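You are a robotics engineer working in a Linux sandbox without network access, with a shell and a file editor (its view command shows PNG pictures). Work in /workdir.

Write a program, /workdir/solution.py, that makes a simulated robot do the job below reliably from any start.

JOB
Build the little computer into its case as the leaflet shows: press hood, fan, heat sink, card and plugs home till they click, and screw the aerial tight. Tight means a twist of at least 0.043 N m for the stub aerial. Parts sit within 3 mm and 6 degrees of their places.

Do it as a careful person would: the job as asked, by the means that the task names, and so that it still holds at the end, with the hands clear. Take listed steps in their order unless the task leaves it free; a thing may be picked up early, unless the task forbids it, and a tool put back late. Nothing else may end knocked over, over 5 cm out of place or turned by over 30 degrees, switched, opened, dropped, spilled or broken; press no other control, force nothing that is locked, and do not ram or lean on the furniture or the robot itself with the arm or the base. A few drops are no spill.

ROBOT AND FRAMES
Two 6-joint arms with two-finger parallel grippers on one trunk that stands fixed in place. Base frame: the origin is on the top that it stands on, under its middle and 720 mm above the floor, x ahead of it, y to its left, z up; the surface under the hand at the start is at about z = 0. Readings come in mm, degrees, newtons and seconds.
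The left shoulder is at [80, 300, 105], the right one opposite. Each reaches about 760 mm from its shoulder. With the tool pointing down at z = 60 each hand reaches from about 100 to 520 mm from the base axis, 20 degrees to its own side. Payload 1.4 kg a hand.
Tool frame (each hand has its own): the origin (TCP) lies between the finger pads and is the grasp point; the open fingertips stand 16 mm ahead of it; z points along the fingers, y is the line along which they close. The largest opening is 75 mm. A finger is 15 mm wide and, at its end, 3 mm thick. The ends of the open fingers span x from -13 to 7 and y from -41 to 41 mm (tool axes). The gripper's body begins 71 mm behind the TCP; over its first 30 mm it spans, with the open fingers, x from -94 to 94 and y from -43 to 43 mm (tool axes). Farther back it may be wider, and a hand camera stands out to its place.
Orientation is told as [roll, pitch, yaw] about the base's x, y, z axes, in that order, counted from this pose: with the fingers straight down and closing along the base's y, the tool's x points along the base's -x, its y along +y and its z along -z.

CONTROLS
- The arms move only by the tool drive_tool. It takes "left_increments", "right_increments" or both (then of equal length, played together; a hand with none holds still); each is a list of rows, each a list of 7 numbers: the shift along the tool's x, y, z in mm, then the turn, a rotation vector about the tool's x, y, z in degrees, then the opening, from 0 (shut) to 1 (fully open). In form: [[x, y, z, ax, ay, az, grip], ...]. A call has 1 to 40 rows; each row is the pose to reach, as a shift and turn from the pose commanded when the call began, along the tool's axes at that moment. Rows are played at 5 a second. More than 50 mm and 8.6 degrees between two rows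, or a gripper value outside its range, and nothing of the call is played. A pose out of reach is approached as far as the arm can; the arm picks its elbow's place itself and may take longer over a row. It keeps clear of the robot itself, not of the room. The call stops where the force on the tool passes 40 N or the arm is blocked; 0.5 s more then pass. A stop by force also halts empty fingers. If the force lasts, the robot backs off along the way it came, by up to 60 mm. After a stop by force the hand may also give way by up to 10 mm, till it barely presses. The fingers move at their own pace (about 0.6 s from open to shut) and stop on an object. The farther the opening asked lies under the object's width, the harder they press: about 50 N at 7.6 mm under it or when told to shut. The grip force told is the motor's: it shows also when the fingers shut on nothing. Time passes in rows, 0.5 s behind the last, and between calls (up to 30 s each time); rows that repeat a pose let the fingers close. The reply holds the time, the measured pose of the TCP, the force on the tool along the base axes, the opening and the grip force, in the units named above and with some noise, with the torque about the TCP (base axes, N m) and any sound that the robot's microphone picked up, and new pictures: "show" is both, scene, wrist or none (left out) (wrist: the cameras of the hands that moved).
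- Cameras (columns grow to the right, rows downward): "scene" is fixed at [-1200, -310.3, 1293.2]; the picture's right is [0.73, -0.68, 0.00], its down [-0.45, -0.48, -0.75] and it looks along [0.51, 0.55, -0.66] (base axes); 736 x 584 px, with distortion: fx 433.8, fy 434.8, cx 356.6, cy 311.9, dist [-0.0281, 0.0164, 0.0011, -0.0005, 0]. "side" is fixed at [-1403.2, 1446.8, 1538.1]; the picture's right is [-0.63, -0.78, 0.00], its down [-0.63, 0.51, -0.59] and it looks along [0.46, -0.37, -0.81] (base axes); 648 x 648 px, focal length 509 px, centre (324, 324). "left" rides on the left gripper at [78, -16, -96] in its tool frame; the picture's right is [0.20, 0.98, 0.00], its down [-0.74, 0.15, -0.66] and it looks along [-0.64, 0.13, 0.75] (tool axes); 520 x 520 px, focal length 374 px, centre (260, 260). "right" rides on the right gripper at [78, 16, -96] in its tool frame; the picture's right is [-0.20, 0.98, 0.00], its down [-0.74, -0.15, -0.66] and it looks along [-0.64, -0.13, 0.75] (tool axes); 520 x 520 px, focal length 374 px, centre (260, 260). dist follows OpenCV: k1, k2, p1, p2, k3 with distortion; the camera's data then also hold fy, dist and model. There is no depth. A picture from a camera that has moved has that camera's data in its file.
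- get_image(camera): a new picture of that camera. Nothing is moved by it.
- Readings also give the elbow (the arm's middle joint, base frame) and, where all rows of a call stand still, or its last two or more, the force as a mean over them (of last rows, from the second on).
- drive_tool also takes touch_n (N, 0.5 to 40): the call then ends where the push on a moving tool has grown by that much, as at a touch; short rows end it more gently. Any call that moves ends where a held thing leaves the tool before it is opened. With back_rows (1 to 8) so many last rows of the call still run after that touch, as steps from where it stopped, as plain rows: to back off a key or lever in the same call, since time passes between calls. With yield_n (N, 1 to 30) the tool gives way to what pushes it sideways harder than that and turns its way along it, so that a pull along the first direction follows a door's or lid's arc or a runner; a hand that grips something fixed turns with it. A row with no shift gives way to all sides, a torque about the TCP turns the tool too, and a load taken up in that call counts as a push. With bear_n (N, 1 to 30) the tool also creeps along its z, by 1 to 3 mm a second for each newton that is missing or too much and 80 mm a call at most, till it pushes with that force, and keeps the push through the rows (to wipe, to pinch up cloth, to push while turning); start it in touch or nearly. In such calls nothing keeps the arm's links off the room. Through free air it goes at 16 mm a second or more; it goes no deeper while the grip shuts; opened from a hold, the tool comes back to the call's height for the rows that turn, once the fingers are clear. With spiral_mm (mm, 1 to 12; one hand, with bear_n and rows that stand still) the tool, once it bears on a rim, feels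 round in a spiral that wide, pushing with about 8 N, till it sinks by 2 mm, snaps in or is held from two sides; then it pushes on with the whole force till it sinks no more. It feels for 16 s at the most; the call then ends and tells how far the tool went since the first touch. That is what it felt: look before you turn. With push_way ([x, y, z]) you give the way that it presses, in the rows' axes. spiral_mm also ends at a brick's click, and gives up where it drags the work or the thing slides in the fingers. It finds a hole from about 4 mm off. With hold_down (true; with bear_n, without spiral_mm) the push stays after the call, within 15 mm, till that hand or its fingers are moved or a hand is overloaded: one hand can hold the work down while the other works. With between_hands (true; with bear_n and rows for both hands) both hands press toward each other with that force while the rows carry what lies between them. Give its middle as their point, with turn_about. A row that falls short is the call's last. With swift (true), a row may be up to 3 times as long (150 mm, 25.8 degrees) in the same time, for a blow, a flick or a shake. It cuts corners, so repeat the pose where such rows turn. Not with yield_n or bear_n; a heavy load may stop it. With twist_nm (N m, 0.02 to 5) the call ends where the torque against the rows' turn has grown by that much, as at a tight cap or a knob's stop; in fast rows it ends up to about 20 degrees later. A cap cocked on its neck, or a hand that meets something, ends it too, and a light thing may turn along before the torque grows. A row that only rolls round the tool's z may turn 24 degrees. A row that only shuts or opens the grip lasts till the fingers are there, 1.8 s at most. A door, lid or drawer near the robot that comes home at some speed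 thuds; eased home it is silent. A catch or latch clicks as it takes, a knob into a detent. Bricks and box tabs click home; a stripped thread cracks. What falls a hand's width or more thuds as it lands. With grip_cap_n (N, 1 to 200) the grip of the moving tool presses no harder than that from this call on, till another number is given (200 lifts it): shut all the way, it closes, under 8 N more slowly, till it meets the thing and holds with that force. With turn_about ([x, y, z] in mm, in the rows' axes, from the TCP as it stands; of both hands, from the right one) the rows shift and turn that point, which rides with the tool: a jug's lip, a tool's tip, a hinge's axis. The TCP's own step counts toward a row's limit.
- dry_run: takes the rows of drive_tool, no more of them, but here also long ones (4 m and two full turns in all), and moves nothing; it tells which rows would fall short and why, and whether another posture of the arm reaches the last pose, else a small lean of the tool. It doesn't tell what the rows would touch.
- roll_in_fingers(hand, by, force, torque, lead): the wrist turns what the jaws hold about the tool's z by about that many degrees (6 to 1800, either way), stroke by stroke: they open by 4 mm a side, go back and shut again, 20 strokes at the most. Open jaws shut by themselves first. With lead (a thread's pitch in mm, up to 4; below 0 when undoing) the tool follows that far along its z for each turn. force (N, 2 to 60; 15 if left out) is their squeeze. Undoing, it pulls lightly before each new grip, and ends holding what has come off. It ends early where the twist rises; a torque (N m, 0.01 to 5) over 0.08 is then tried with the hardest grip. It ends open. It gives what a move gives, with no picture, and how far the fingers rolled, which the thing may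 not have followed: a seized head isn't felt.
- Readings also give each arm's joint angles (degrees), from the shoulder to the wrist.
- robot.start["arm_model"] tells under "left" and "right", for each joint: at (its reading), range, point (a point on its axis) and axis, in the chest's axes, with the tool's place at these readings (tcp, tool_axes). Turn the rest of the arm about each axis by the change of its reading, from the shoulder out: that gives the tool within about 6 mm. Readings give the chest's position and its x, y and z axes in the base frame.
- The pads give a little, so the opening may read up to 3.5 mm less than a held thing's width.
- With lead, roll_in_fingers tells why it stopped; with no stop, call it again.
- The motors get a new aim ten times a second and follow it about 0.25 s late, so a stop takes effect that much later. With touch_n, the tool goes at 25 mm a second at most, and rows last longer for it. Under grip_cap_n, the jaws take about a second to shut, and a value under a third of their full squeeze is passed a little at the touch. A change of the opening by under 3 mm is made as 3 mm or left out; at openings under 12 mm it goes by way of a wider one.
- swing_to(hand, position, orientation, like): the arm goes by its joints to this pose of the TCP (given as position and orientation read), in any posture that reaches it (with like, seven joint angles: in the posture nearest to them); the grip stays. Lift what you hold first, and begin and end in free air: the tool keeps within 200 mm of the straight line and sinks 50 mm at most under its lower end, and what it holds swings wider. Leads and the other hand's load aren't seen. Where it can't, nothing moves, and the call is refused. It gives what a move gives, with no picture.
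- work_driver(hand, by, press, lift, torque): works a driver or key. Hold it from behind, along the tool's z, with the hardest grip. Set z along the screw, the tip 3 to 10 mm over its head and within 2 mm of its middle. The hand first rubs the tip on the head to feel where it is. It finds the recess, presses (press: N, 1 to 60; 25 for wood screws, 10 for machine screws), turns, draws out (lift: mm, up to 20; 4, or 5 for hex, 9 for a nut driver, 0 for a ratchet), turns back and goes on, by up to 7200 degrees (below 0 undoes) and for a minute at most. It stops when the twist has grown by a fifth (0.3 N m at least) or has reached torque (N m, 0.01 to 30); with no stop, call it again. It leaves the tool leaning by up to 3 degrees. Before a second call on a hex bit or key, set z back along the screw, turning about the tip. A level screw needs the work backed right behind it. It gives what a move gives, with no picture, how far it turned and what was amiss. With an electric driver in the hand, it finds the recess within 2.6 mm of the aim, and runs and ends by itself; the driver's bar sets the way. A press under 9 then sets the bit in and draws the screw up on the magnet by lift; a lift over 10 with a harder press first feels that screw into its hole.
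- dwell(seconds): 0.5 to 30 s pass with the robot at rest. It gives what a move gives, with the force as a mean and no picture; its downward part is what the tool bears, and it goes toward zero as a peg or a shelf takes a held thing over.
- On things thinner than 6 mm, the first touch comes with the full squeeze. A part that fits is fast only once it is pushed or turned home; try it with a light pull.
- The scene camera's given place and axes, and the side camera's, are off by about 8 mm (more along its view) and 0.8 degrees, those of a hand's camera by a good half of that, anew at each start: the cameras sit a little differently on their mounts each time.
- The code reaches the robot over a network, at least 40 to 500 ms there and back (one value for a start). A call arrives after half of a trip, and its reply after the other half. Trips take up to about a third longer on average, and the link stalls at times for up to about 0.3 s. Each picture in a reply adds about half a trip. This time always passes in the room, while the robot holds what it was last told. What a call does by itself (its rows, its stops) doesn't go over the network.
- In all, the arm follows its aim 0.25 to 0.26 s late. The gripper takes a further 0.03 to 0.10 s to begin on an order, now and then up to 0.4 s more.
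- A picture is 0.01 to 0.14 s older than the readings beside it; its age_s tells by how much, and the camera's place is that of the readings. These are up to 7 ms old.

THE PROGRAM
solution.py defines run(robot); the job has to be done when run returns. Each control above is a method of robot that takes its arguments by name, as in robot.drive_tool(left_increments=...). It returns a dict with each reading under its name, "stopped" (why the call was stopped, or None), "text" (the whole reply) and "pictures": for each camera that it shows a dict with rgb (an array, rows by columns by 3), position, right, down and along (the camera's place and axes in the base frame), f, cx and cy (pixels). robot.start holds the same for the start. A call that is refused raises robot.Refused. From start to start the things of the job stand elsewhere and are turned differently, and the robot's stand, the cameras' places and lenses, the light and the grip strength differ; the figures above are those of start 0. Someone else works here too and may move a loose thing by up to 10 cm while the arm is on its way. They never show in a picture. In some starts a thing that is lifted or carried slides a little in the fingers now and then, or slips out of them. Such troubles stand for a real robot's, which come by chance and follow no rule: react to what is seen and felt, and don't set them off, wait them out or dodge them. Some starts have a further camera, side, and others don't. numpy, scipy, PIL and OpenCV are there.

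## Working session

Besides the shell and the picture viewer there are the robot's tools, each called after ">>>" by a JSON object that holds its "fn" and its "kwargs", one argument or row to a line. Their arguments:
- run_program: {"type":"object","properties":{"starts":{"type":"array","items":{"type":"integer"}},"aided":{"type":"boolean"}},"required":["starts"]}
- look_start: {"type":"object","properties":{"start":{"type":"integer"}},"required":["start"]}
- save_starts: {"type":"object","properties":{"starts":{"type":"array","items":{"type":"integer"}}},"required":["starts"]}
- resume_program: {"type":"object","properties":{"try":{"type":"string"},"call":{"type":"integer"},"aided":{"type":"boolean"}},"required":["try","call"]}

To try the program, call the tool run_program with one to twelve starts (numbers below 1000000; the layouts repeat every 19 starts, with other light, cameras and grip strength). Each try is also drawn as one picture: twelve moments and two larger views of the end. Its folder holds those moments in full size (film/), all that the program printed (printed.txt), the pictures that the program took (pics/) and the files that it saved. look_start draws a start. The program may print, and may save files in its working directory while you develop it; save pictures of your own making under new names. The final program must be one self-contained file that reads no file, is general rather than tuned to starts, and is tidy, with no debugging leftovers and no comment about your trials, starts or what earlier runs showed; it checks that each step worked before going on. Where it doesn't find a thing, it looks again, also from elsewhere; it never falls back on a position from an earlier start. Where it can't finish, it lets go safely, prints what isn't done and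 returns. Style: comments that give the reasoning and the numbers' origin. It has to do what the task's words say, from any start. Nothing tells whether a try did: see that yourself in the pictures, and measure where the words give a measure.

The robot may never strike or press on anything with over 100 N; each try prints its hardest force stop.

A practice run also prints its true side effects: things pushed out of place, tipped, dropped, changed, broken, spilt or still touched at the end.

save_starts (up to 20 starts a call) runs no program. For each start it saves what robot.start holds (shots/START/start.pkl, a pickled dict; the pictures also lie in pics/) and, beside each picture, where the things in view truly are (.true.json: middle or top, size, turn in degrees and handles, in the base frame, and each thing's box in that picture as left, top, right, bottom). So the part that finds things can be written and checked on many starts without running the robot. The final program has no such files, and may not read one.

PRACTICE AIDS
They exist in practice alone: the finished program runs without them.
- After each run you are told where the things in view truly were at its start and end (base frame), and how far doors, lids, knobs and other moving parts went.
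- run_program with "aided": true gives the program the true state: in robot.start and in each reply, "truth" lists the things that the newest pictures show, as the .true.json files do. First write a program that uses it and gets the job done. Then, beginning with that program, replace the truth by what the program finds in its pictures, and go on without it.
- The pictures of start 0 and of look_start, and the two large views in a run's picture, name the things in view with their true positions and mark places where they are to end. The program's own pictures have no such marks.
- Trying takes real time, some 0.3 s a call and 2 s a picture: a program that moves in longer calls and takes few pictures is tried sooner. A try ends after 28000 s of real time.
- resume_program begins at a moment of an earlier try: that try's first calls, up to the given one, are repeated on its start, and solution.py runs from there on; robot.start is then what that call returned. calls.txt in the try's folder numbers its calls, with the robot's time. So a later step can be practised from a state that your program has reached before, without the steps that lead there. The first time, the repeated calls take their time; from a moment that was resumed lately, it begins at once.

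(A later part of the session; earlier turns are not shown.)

View /tmp/a.png

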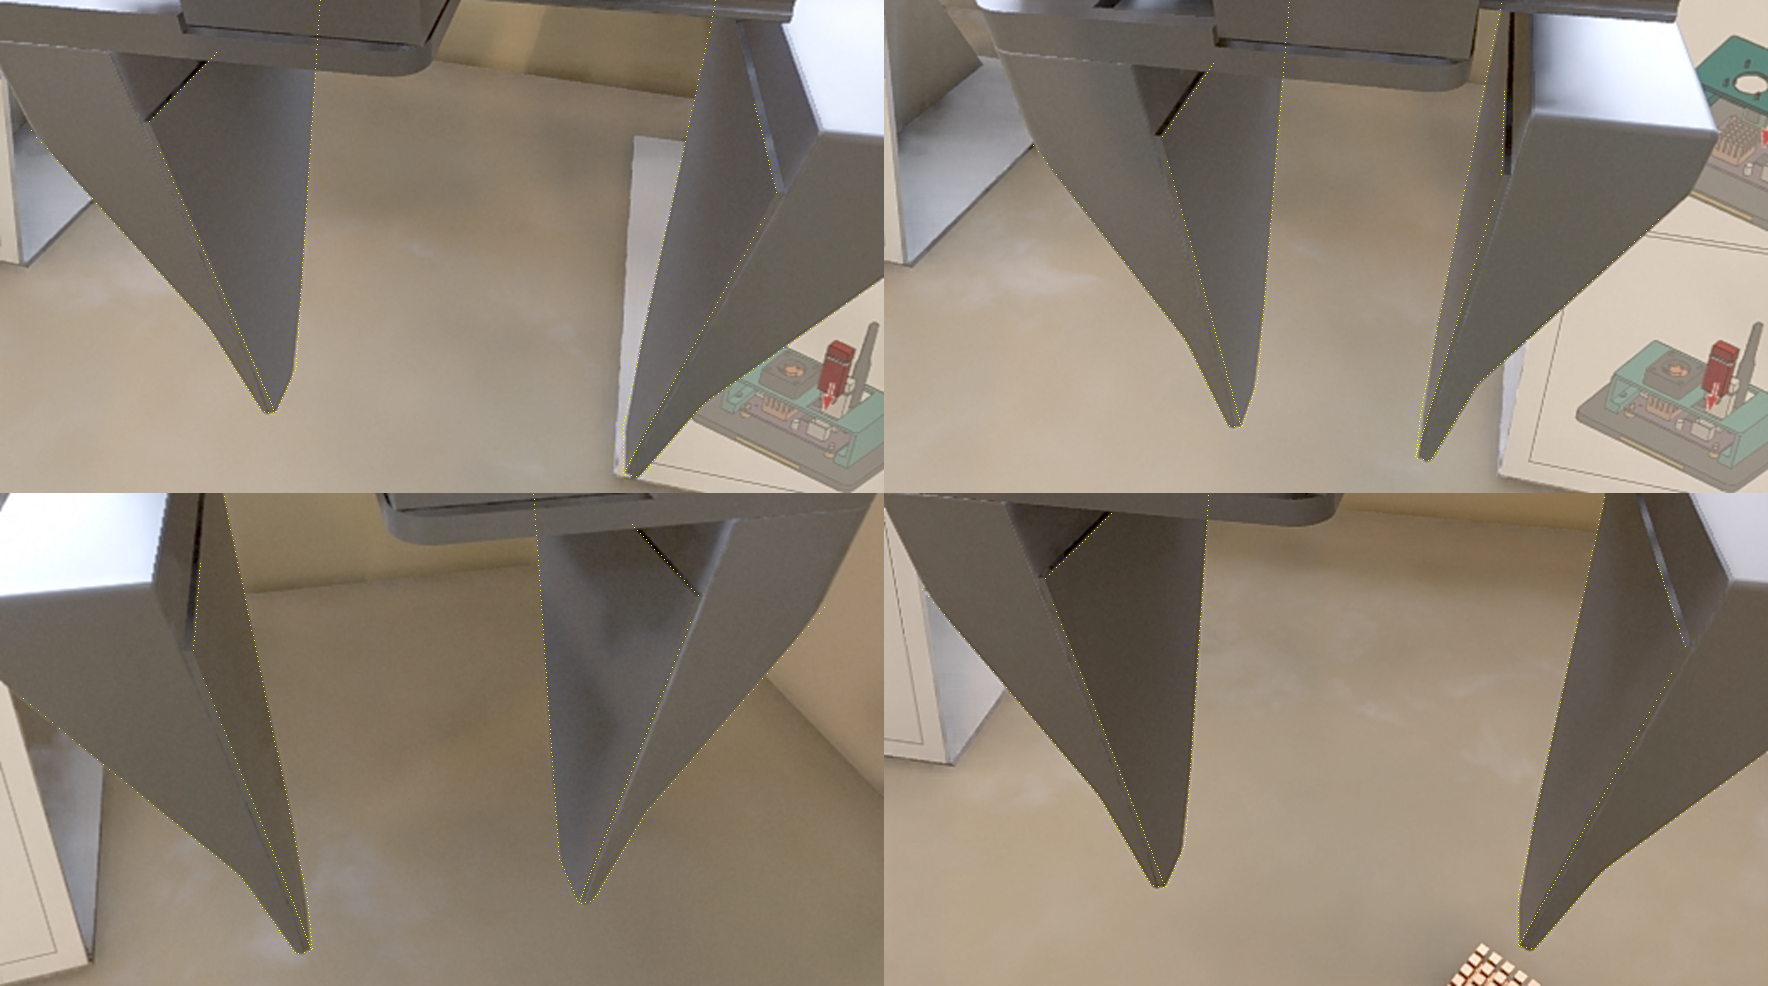

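```bash
cd /workdir; ls; ls dev runs; cat dev/lay.txt | head -150
```

```text
dev
pics
runs
shots
solution.py
start0
dev:
__pycache__
arm0.py
ba.py
ba_case base.pkl
ba_case hood.pkl
ba_computer board.pkl
ba_cooling fan.pkl
ba_heat sink.pkl
ba_plug holder.pkl
ba_servo card.pkl
crops.py
fing.pkl
fing.py
kerr.py
kin.py
lay.txt
m1.py
pm.py
rec.py
shape.py
sheet.py

runs:
002_start7
003_start7
004_start7
005_start8
006_start7
== start 0 ['scene', 'right', 'left', 'side'] [398.1, 294.8, 106.8] [398.3, -294.3, 124.9] [-0.0, 0.0, 105.0]
   case base              [347.0, 18.0, 12.0] [150.0, 100.0, 23.0] -91.0 0 [0.0, 23.0] 
   computer board         [77.0, 140.0, 9.0] [88.0, 56.0, 17.0] 129.0 0 [0.0, 17.0] 
   heat sink              [415.0, 247.0, 9.0] [22.0, 22.0, 18.0] -121.0 0 [0.0, 18.0] 
   servo card             [214.0, 29.0, 13.0] [33.0, 8.0, 25.0] 20.0 0 [0.0, 25.0] 
   case hood              [297.0, 203.0, 22.0] [118.0, 59.0, 44.0] 93.0 0 [0.0, 44.0] 
   cooling fan            [159.0, -54.0, 8.0] [34.0, 34.0, 15.0] -70.0 0 [0.0, 15.0] 
   stub aerial            [311.0, -218.0, 58.0] [12.0, 12.0, 92.0] -99.0 0 [12.0, 104.0] 
   trackball receiver     [272.0, -209.0, 37.0] [18.0, 8.0, 49.0] -99.0 0 [12.0, 61.0] 
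   memory stick           [281.0, -154.0, 41.0] [18.0, 8.0, 57.0] -99.0 0 [12.0, 69.0] 
   wrist rest             [307.0, 430.0, 12.0] [120.0, 38.0, 24.0] 0.0 0 [0.0, 24.0] 
   plug holder            [296.0, -185.0, 11.0] [110.0, 80.0, 22.0] -99.0 0 [0.0, 22.0] 
   small dish             [232.0, 345.0, 11.0] [66.0, 66.0, 22.0] -90.0 0 [0.0, 22.0] 
   trackball ball         [221.0, -330.0, 25.0] [40.0, 40.0, 40.0] 10.0 0 [5.0, 45.0] 
   small dish             [221.0, -330.0, 11.0] [66.0, 66.0, 22.0] -92.0 0 [0.0, 22.0] 
   leaflet                [533.0, -109.0, 118.0] [420.0, 235.0, 236.0] -90.0 0 [0.0, 236.0] 
   key cap                [347.0, 520.0, 8.0] [26.0, 26.0, 15.0] -90.0 0 [0.0, 15.0] 
== start 1 ['scene', 'right', 'left', 'side'] [397.6, 293.6, 117.7] [397.8, -294.6, 125.0] [0.0, -0.1, 105.2]
   case base              [288.0, -62.0, 12.0] [150.0, 100.0, 23.0] -103.0 0 [0.0, 23.0] 
   computer board         [90.0, 26.0, 9.0] [88.0, 56.0, 17.0] -87.0 0 [0.0, 17.0] 
   heat sink              [249.0, 114.0, 9.0] [22.0, 22.0, 18.0] 117.0 0 [0.0, 18.0] 
   servo card             [148.0, -135.0, 13.0] [33.0, 8.0, 25.0] 64.0 0 [0.0, 25.0] 
   case hood              [355.0, 101.0, 22.0] [118.0, 59.0, 44.0] 152.0 0 [0.0, 44.0] 
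   cooling fan            [166.0, -46.0, 8.0] [34.0, 34.0, 15.0] -168.0 0 [0.0, 15.0] 
   stub aerial            [243.0, -259.0, 58.0] [12.0, 12.0, 92.0] -104.0 0 [12.0, 104.0] 
   memory stick           [218.0, -193.0, 41.0] [18.0, 8.0, 57.0] -104.0 0 [12.0, 69.0] 
   trackball ball         [354.0, -361.0, 25.0] [40.0, 40.0, 40.0] 16.0 0 [5.0, 45.0] 
   small dish             [354.0, -361.0, 11.0] [66.0, 66.0, 22.0] -86.0 0 [0.0, 22.0] 
   wrist rest             [307.0, 380.0, 12.0] [120.0, 38.0, 24.0] 0.0 0 [0.0, 24.0] 
   small dish             [232.0, 295.0, 11.0] [66.0, 66.0, 22.0] -90.0 0 [0.0, 22.0] 
   key cap                [347.0, 470.0, 8.0] [26.0, 26.0, 15.0] -90.0 0 [0.0, 15.0] 
   plug holder            [231.0, -225.0, 11.0] [110.0, 80.0, 22.0] -104.0 0 [0.0, 22.0] 
   resin ball             [427.0, 535.0, 33.0] [52.0, 52.0, 52.0] -90.0 0 [7.0, 59.0] 
   ball rest              [427.0, 535.0, 6.0] [48.0, 48.0, 12.0] -90.0 0 [0.0, 12.0] 
== start 2 ['scene', 'right', 'left', 'side'] [398.0, 294.3, 115.3] [398.2, -294.2, 123.9] [-0.0, -0.1, 105.0]
   case base              [305.0, 17.0, 12.0] [150.0, 100.0, 23.0] -1.0 0 [0.0, 23.0] 
   computer board         [170.0, 184.0, 9.0] [88.0, 56.0, 17.0] -71.0 0 [0.0, 17.0] 
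   heat sink              [117.0, 58.0, 9.0] [22.0, 22.0, 18.0] -34.0 0 [0.0, 18.0] 
   servo card             [350.0, -176.0, 13.0] [33.0, 8.0, 25.0] 155.0 0 [0.0, 25.0] 
   case hood              [450.0, 308.0, 22.0] [118.0, 59.0, 44.0] 88.0 0 [0.0, 44.0] 
   cooling fan            [216.0, -222.0, 8.0] [34.0, 34.0, 15.0] -62.0 0 [0.0, 15.0] 
   stub aerial            [255.0, -139.0, 58.0] [12.0, 12.0, 92.0] -85.0 0 [12.0, 104.0] 
   trackball receiver     [215.0, -141.0, 37.0] [18.0, 8.0, 49.0] -85.0 0 [12.0, 61.0] 
   memory stick           [210.0, -85.0, 41.0] [18.0, 8.0, 57.0] -85.0 0 [12.0, 69.0] 
   trackball ball         [347.0, -312.0, 25.0] [40.0, 40.0, 40.0] -2.0 0 [5.0, 45.0] 
   small dish             [347.0, -312.0, 11.0] [66.0, 66.0, 22.0] -104.0 0 [0.0, 22.0] 
   small dish             [232.0, 395.0, 11.0] [66.0, 66.0, 22.0] -90.0 0 [0.0, 22.0] 
   wrist rest             [307.0, 480.0, 12.0] [120.0, 38.0, 24.0] 0.0 0 [0.0, 24.0] 
   plug holder            [233.0, -111.0, 11.0] [110.0, 80.0, 22.0] -85.0 0 [0.0, 22.0] 
   key cap                [347.0, 570.0, 8.0] [26.0, 26.0, 15.0] -90.0 0 [0.0, 15.0] 
   leaflet                [589.0, 7.0, 118.0] [420.0, 235.0, 236.0] -96.0 0 [0.0, 236.0] 
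== start 3 ['scene', 'right', 'left', 'side'] [397.4, 294.0, 117.4] [397.1, -295.2, 125.0] [0.2, -0.0, 105.0]
   case base              [328.0, -59.0, 12.0] [150.0, 100.0, 23.0] 72.0 0 [0.0, 23.0] 
   computer board         [212.0, 98.0, 9.0] [88.0, 56.0, 17.0] 114.0 0 [0.0, 17.0] 
   servo card             [255.0, -199.0, 13.0] [33.0, 8.0, 25.0] -174.0 0 [0.0, 25.0] 
   case hood              [377.0, 143.0, 22.0] [118.0, 59.0, 44.0] -61.0 0 [0.0, 44.0] 
   cooling fan            [182.0, -151.0, 8.0] [34.0, 34.0, 15.0] -61.0 0 [0.0, 15.0] 
   stub aerial            [321.0, -328.0, 58.0] [12.0, 12.0, 92.0] -86.0 0 [12.0, 104.0] 
   trackball receiver     [281.0, -329.0, 37.0] [18.0, 8.0, 49.0] -86.0 0 [12.0, 61.0] 
   memory stick           [277.0, -273.0, 41.0] [18.0, 8.0, 57.0] -86.0 0 [12.0, 69.0] 
   wrist rest             [307.0, 330.0, 12.0] [120.0, 38.0, 24.0] 0.0 0 [0.0, 24.0] 
   plug holder            [299.0, -300.0, 11.0] [110.0, 80.0, 22.0] -86.0 0 [0.0, 22.0] 
   key cap                [347.0, 420.0, 8.0] [26.0, 26.0, 15.0] -90.0 0 [0.0, 15.0] 
   trackball ball         [331.0, -426.0, 25.0] [40.0, 40.0, 40.0] 39.0 0 [5.0, 45.0] 
   small dish             [331.0, -426.0, 11.0] [66.0, 66.0, 22.0] -63.0 0 [0.0, 22.0] 
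   leaflet                [552.0, -179.0, 118.0] [420.0, 235.0, 236.0] -87.0 0 [0.0, 236.0] 
   small dish             [232.0, 245.0, 11.0] [66.0, 66.0, 22.0] -90.0 0 [0.0, 22.0] 
   key switch             [287.0, 435.0, 11.0] [14.0, 14.0, 21.0] -90.0 0 [0.0, 21.0] 
== start 4 ['scene', 'right', 'left', 'side'] [397.4, 294.4, 117.8] [398.5, -293.7, 125.5] [0.1, -0.1, 105.1]
   case base              [152.0, -57.0, 12.0] [150.0, 100.0, 23.0] 107.0 0 [0.0, 23.0] 
   computer board         [205.0, 189.0, 9.0] [88.0, 56.0, 17.0] 73.0 0 [0.0, 17.0] 
   heat sink              [318.0, 150.0, 9.0] [22.0, 22.0, 18.0] -54.0 0 [0.0, 18.0] 
   servo card             [314.0, 73.0, 13.0] [33.0, 8.0, 25.0] 52.0 0 [0.0, 25.0] 
   case hood              [390.0, 264.0, 22.0] [118.0, 59.0, 44.0] 69.0 0 [0.0, 44.0] 
   cooling fan            [335.0, -31.0, 8.0] [34.0, 34.0, 15.0] 18.0 0 [0.0, 15.0] 
   stub aerial            [325.0, -169.0, 58.0] [12.0, 12.0, 92.0] -96.0 0 [12.0, 104.0] 
   trackball receiver     [285.0, -162.0, 37.0] [18.0, 8.0, 49.0] -96.0 0 [12.0, 61.0] 
   memory stick           [291.0, -107.0, 41.0] [18.0, 8.0, 57.0] -96.0 0 [12.0, 69.0] 
   trackball ball         [337.0, -336.0, 25.0] [40.0, 40.0, 40.0] -6.0 0 [5.0, 45.0] 
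   small dish             [337.0, -336.0, 11.0] [66.0, 66.0, 22.0] -108.0 0 [0.0, 22.0] 
   wrist rest             [307.0, 380.0, 12.0] [120.0, 38.0, 24.0] 0.0 0 [0.0, 24.0] 
   small dish             [232.0, 295.0, 11.0] [66.0, 66.0, 22.0] -90.0 0 [0.0, 22.0] 
   key cap                [347.0, 470.0, 8.0] [26.0, 26.0, 15.0] -90.0 0 [0.0, 15.0] 
   leaflet                [548.0, -141.0, 118.0] [420.0, 235.0, 236.0] -79.0 0 [0.0, 236.0] 
   plug holder            [308.0, -137.0, 11.0] [110.0, 80.0, 22.0] -96.0 0 [0.0, 22.0] 
== start 5 ['scene', 'right', 'left', 'side'] [397.7, 293.8, 117.1] [397.3, -295.1, 124.9] [-0.2, 0.0, 105.0]
   case base              [301.0, -321.0, 12.0] [150.0, 100.0, 23.0] 83.0 0 [0.0, 23.0] 
   computer board         [354.0, -171.0, 9.0] [88.0, 56.0, 17.0] 49.0 0 [0.0, 17.0] 
   heat sink              [132.0, -152.0, 9.0] [22.0, 22.0, 18.0] 59.0 0 [0.0, 18.0] 
   servo card             [144.0, -402.0, 13.0] [33.0, 8.0, 25.0] 165.0 0 [0.0, 25.0] 
   case hood              [444.0, -30.0, 22.0] [118.0, 59.0, 44.0] 84.0 0 [0.0, 44.0] 
   cooling fan            [203.0, -253.0, 8.0] [34.0, 34.0, 15.0] 54.0 0 [0.0, 15.0] 
   stub aerial            [207.0, -561.0, 58.0] [12.0, 12.0, 92.0] -76.0 0 [12.0, 104.0] 
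   trackball receiver     [168.0, -568.0, 37.0] [18.0, 8.0, 49.0] -76.0 0 [12.0, 61.0] 
   memory stick           [154.0, -514.0, 41.0] [18.0, 8.0, 57.0] -76.0 0 [12.0, 69.0] 
   resin ball             [427.0, 235.0, 33.0] [52.0, 52.0, 52.0] -90.0 0 [7.0, 59.0] 
   ball rest              [427.0, 235.0, 6.0] [48.0, 48.0, 12.0] -90.0 0 [0.0, 12.0] 
   key cap                [347.0, 235.0, 8.0] [26.0, 26.0, 15.0] -90.0 0 [0.0, 15.0] 
   trackball base         [311.0, 380.0, 36.0] [150.0, 197.0, 71.0] -90.0 0 [0.0, 71.0] 
   key switch             [287.0, 240.0, 11.0] [14.0, 14.0, 21.0] -90.0 0 [0.0, 21.0] 
   leaflet                [549.0, -361.0, 118.0] [420.0, 235.0, 236.0] -88.0 0 [0.0, 236.0] 
   key cap                [347.0, 170.0, 8.0] [26.0, 26.0, 15.0] -90.0 0 [0.0, 15.0] 
== start 6 ['scene', 'right', 'left', 'side'] [397.9, 294.4, 118.6] [397.7, -293.8, 124.6] [-0.0, -0.1, 105.0]
   case base              [288.0, 92.0, 12.0] [150.0, 100.0, 23.0] 6.0 0 [0.0, 23.0] 
   computer board         [195.0, 214.0, 9.0] [88.0, 56.0, 17.0] 19.0 0 [0.0, 17.0] 
   heat sink              [150.0, 33.0, 9.0] [22.0, 22.0, 18.0] 28.0 0 [0.0, 18.0] 
   servo card             [319.0, -56.0, 13.0] [33.0, 8.0, 25.0] -3.0 0 [0.0, 25.0] 
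   case hood              [366.0, 329.0, 22.0] [118.0, 59.0, 44.0] -88.0 0 [0.0, 44.0] 
   cooling fan            [102.0, -128.0, 8.0] [34.0, 34.0, 15.0] 94.0 0 [0.0, 15.0] 
   stub aerial            [275.0, -198.0, 58.0] [12.0, 12.0, 92.0] -102.0 0 [12.0, 104.0] 
   trackball receiver     [236.0, -188.0, 37.0] [18.0, 8.0, 49.0] -102.0 0 [12.0, 61.0] 
   memory stick           [248.0, -133.0, 41.0] [18.0, 8.0, 57.0] -102.0 0 [12.0, 69.0] 
   trackball ball         [392.0, -305.0, 25.0] [40.0, 40.0, 40.0] 26.0 0 [5.0, 45.0] 
   small dish             [392.0, -305.0, 11.0] [66.0, 66.0, 22.0] -76.0 0 [0.0, 22.0] 
   wrist rest             [307.0, 430.0, 12.0] [120.0, 38.0, 24.0] 0.0 0 [0.0, 24.0] 
   small dish             [232.0, 345.0, 11.0] [66.0, 66.0, 22.0] -90.0 0 [0.0, 22.0] 
   plug holder            [261.0, -165.0, 11.0] [110.0, 80.0, 22.0] -102.0 0 [0.0, 22.0] 
   key cap                [347.0, 520.0, 8.0] [26.0, 26.0, 15.0] -90.0 0 [0.0, 15.0] 
   leaflet                [548.0, 52.0, 118.0] [420.0, 235.0, 236.0] -90.0 0 [0.0, 236.0] 
== start 7 ['scene', 'right', 'left', 'side'] [397.2, 294.0, 117.2] [398.5, -295.2, 125.3] [-0.0, -0.0, 105.0]
   case base              [276.0, 92.0, 12.0] [150.0, 100.0, 23.0] -173.0 0 [0.0, 23.0] 
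   computer board         [81.0, 111.0, 9.0] [88.0, 56.0, 17.0] -52.0 0 [0.0, 17.0] 
   heat sink              [408.0, 99.0, 9.0] [22.0, 22.0, 18.0] 108.0 0 [0.0, 18.0] 
   servo card             [169.0, -56.0, 13.0] [33.0, 8.0, 25.0] -117.0 0 [0.0, 25.0] 
   case hood              [337.0, 233.0, 22.0] [118.0, 59.0, 44.0] 11.0 0 [0.0, 44.0] 
   cooling fan            [403.0, -216.0, 8.0] [34.0, 34.0, 15.0] -134.0 0 [0.0, 15.0] 
   stub aerial            [357.0, -109.0, 58.0] [12.0, 12.0, 92.0] -109.0 0 [12.0, 104.0] 
   trackball receiver     [320.0, -94.0, 37.0] [18.0, 8.0, 49.0] -109.0 0 [12.0, 61.0] 
   memory stick           [338.0, -41.0, 41.0] [18.0, 8.0, 57.0] -109.0 0 [12.0, 69.0] 
   trackball ball         [245.0, -212.0, 25.0] [40.0, 40.0, 40.0] 8.0 0 [5.0, 45.0] 
   small dish             [245.0, -212.0, 11.0] [66.0, 66.0, 22.0] -94.0 0 [0.0, 22.0] 
   small dish             [232.0, 395.0, 11.0] [66.0, 66.0, 22.0] -90.0 0 [0.0, 22.0] 
   wrist rest             [307.0, 480.0, 12.0] [120.0, 38.0, 24.0] 0.0 0 [0.0, 24.0] 
   plug holder            [348.0, -74.0, 11.0] [110.0, 80.0, 22.0] -109.0 0 [0.0, 22.0] 
   key cap                [347.0, 570.0, 8.0] [26.0, 26.0, 15.0] -90.0 0 [0.0, 15.0] 
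   leaflet                [578.0, 38.0, 118.0] [420.0, 235.0, 236.0] -87.0 0 [0.0, 236.0] 
== start 8 ['scene', 'right', 'left', 'side'] [397.8, 294.0, 117.4] [397.9, -294.2, 125.1] [-0.1, -0.1, 105.0]
   case base              [187.0, 14.0, 12.0] [150.0, 100.0, 23.0] 170.0 0 [0.0, 23.0] 
   computer board         [244.0, 172.0, 9.0] [88.0, 56.0, 17.0] -34.0 0 [0.0, 17.0] 
   heat sink              [367.0, 91.0, 9.0] [22.0, 22.0, 18.0] 94.0 0 [0.0, 18.0] 
   case hood              [299.0, 313.0, 22.0] [118.0, 59.0, 44.0] 98.0 0 [0.0, 44.0] 
   cooling fan            [109.0, -188.0, 8.0] [34.0, 34.0, 15.0] 17.0 0 [0.0, 15.0] 
   stub aerial            [243.0, -160.0, 58.0] [12.0, 12.0, 92.0] -62.0 0 [12.0, 104.0] 
   trackball receiver     [207.0, -177.0, 37.0] [18.0, 8.0, 49.0] -62.0 0 [12.0, 61.0] 
   memory stick           [181.0, -127.0, 41.0] [18.0, 8.0, 57.0] -62.0 0 [12.0, 69.0] 
   leaflet                [523.0, 136.0, 118.0] [420.0, 235.0, 236.0] -92.0 0 [0.0, 236.0] 
   trackball ball         [178.0, -291.0, 25.0] [40.0, 40.0, 40.0] -11.0 0 [5.0, 45.0] 
   small dish             [178.0, -291.0, 11.0] [66.0, 66.0, 22.0] -113.0 0 [0.0, 22.0] 
   wrist rest             [257.0, 480.0, 12.0] [120.0, 38.0, 24.0] 0.0 0 [0.0, 24.0] 
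   small dish             [182.0, 395.0, 11.0] [66.0, 66.0, 22.0] -90.0 0 [0.0, 22.0] 
```

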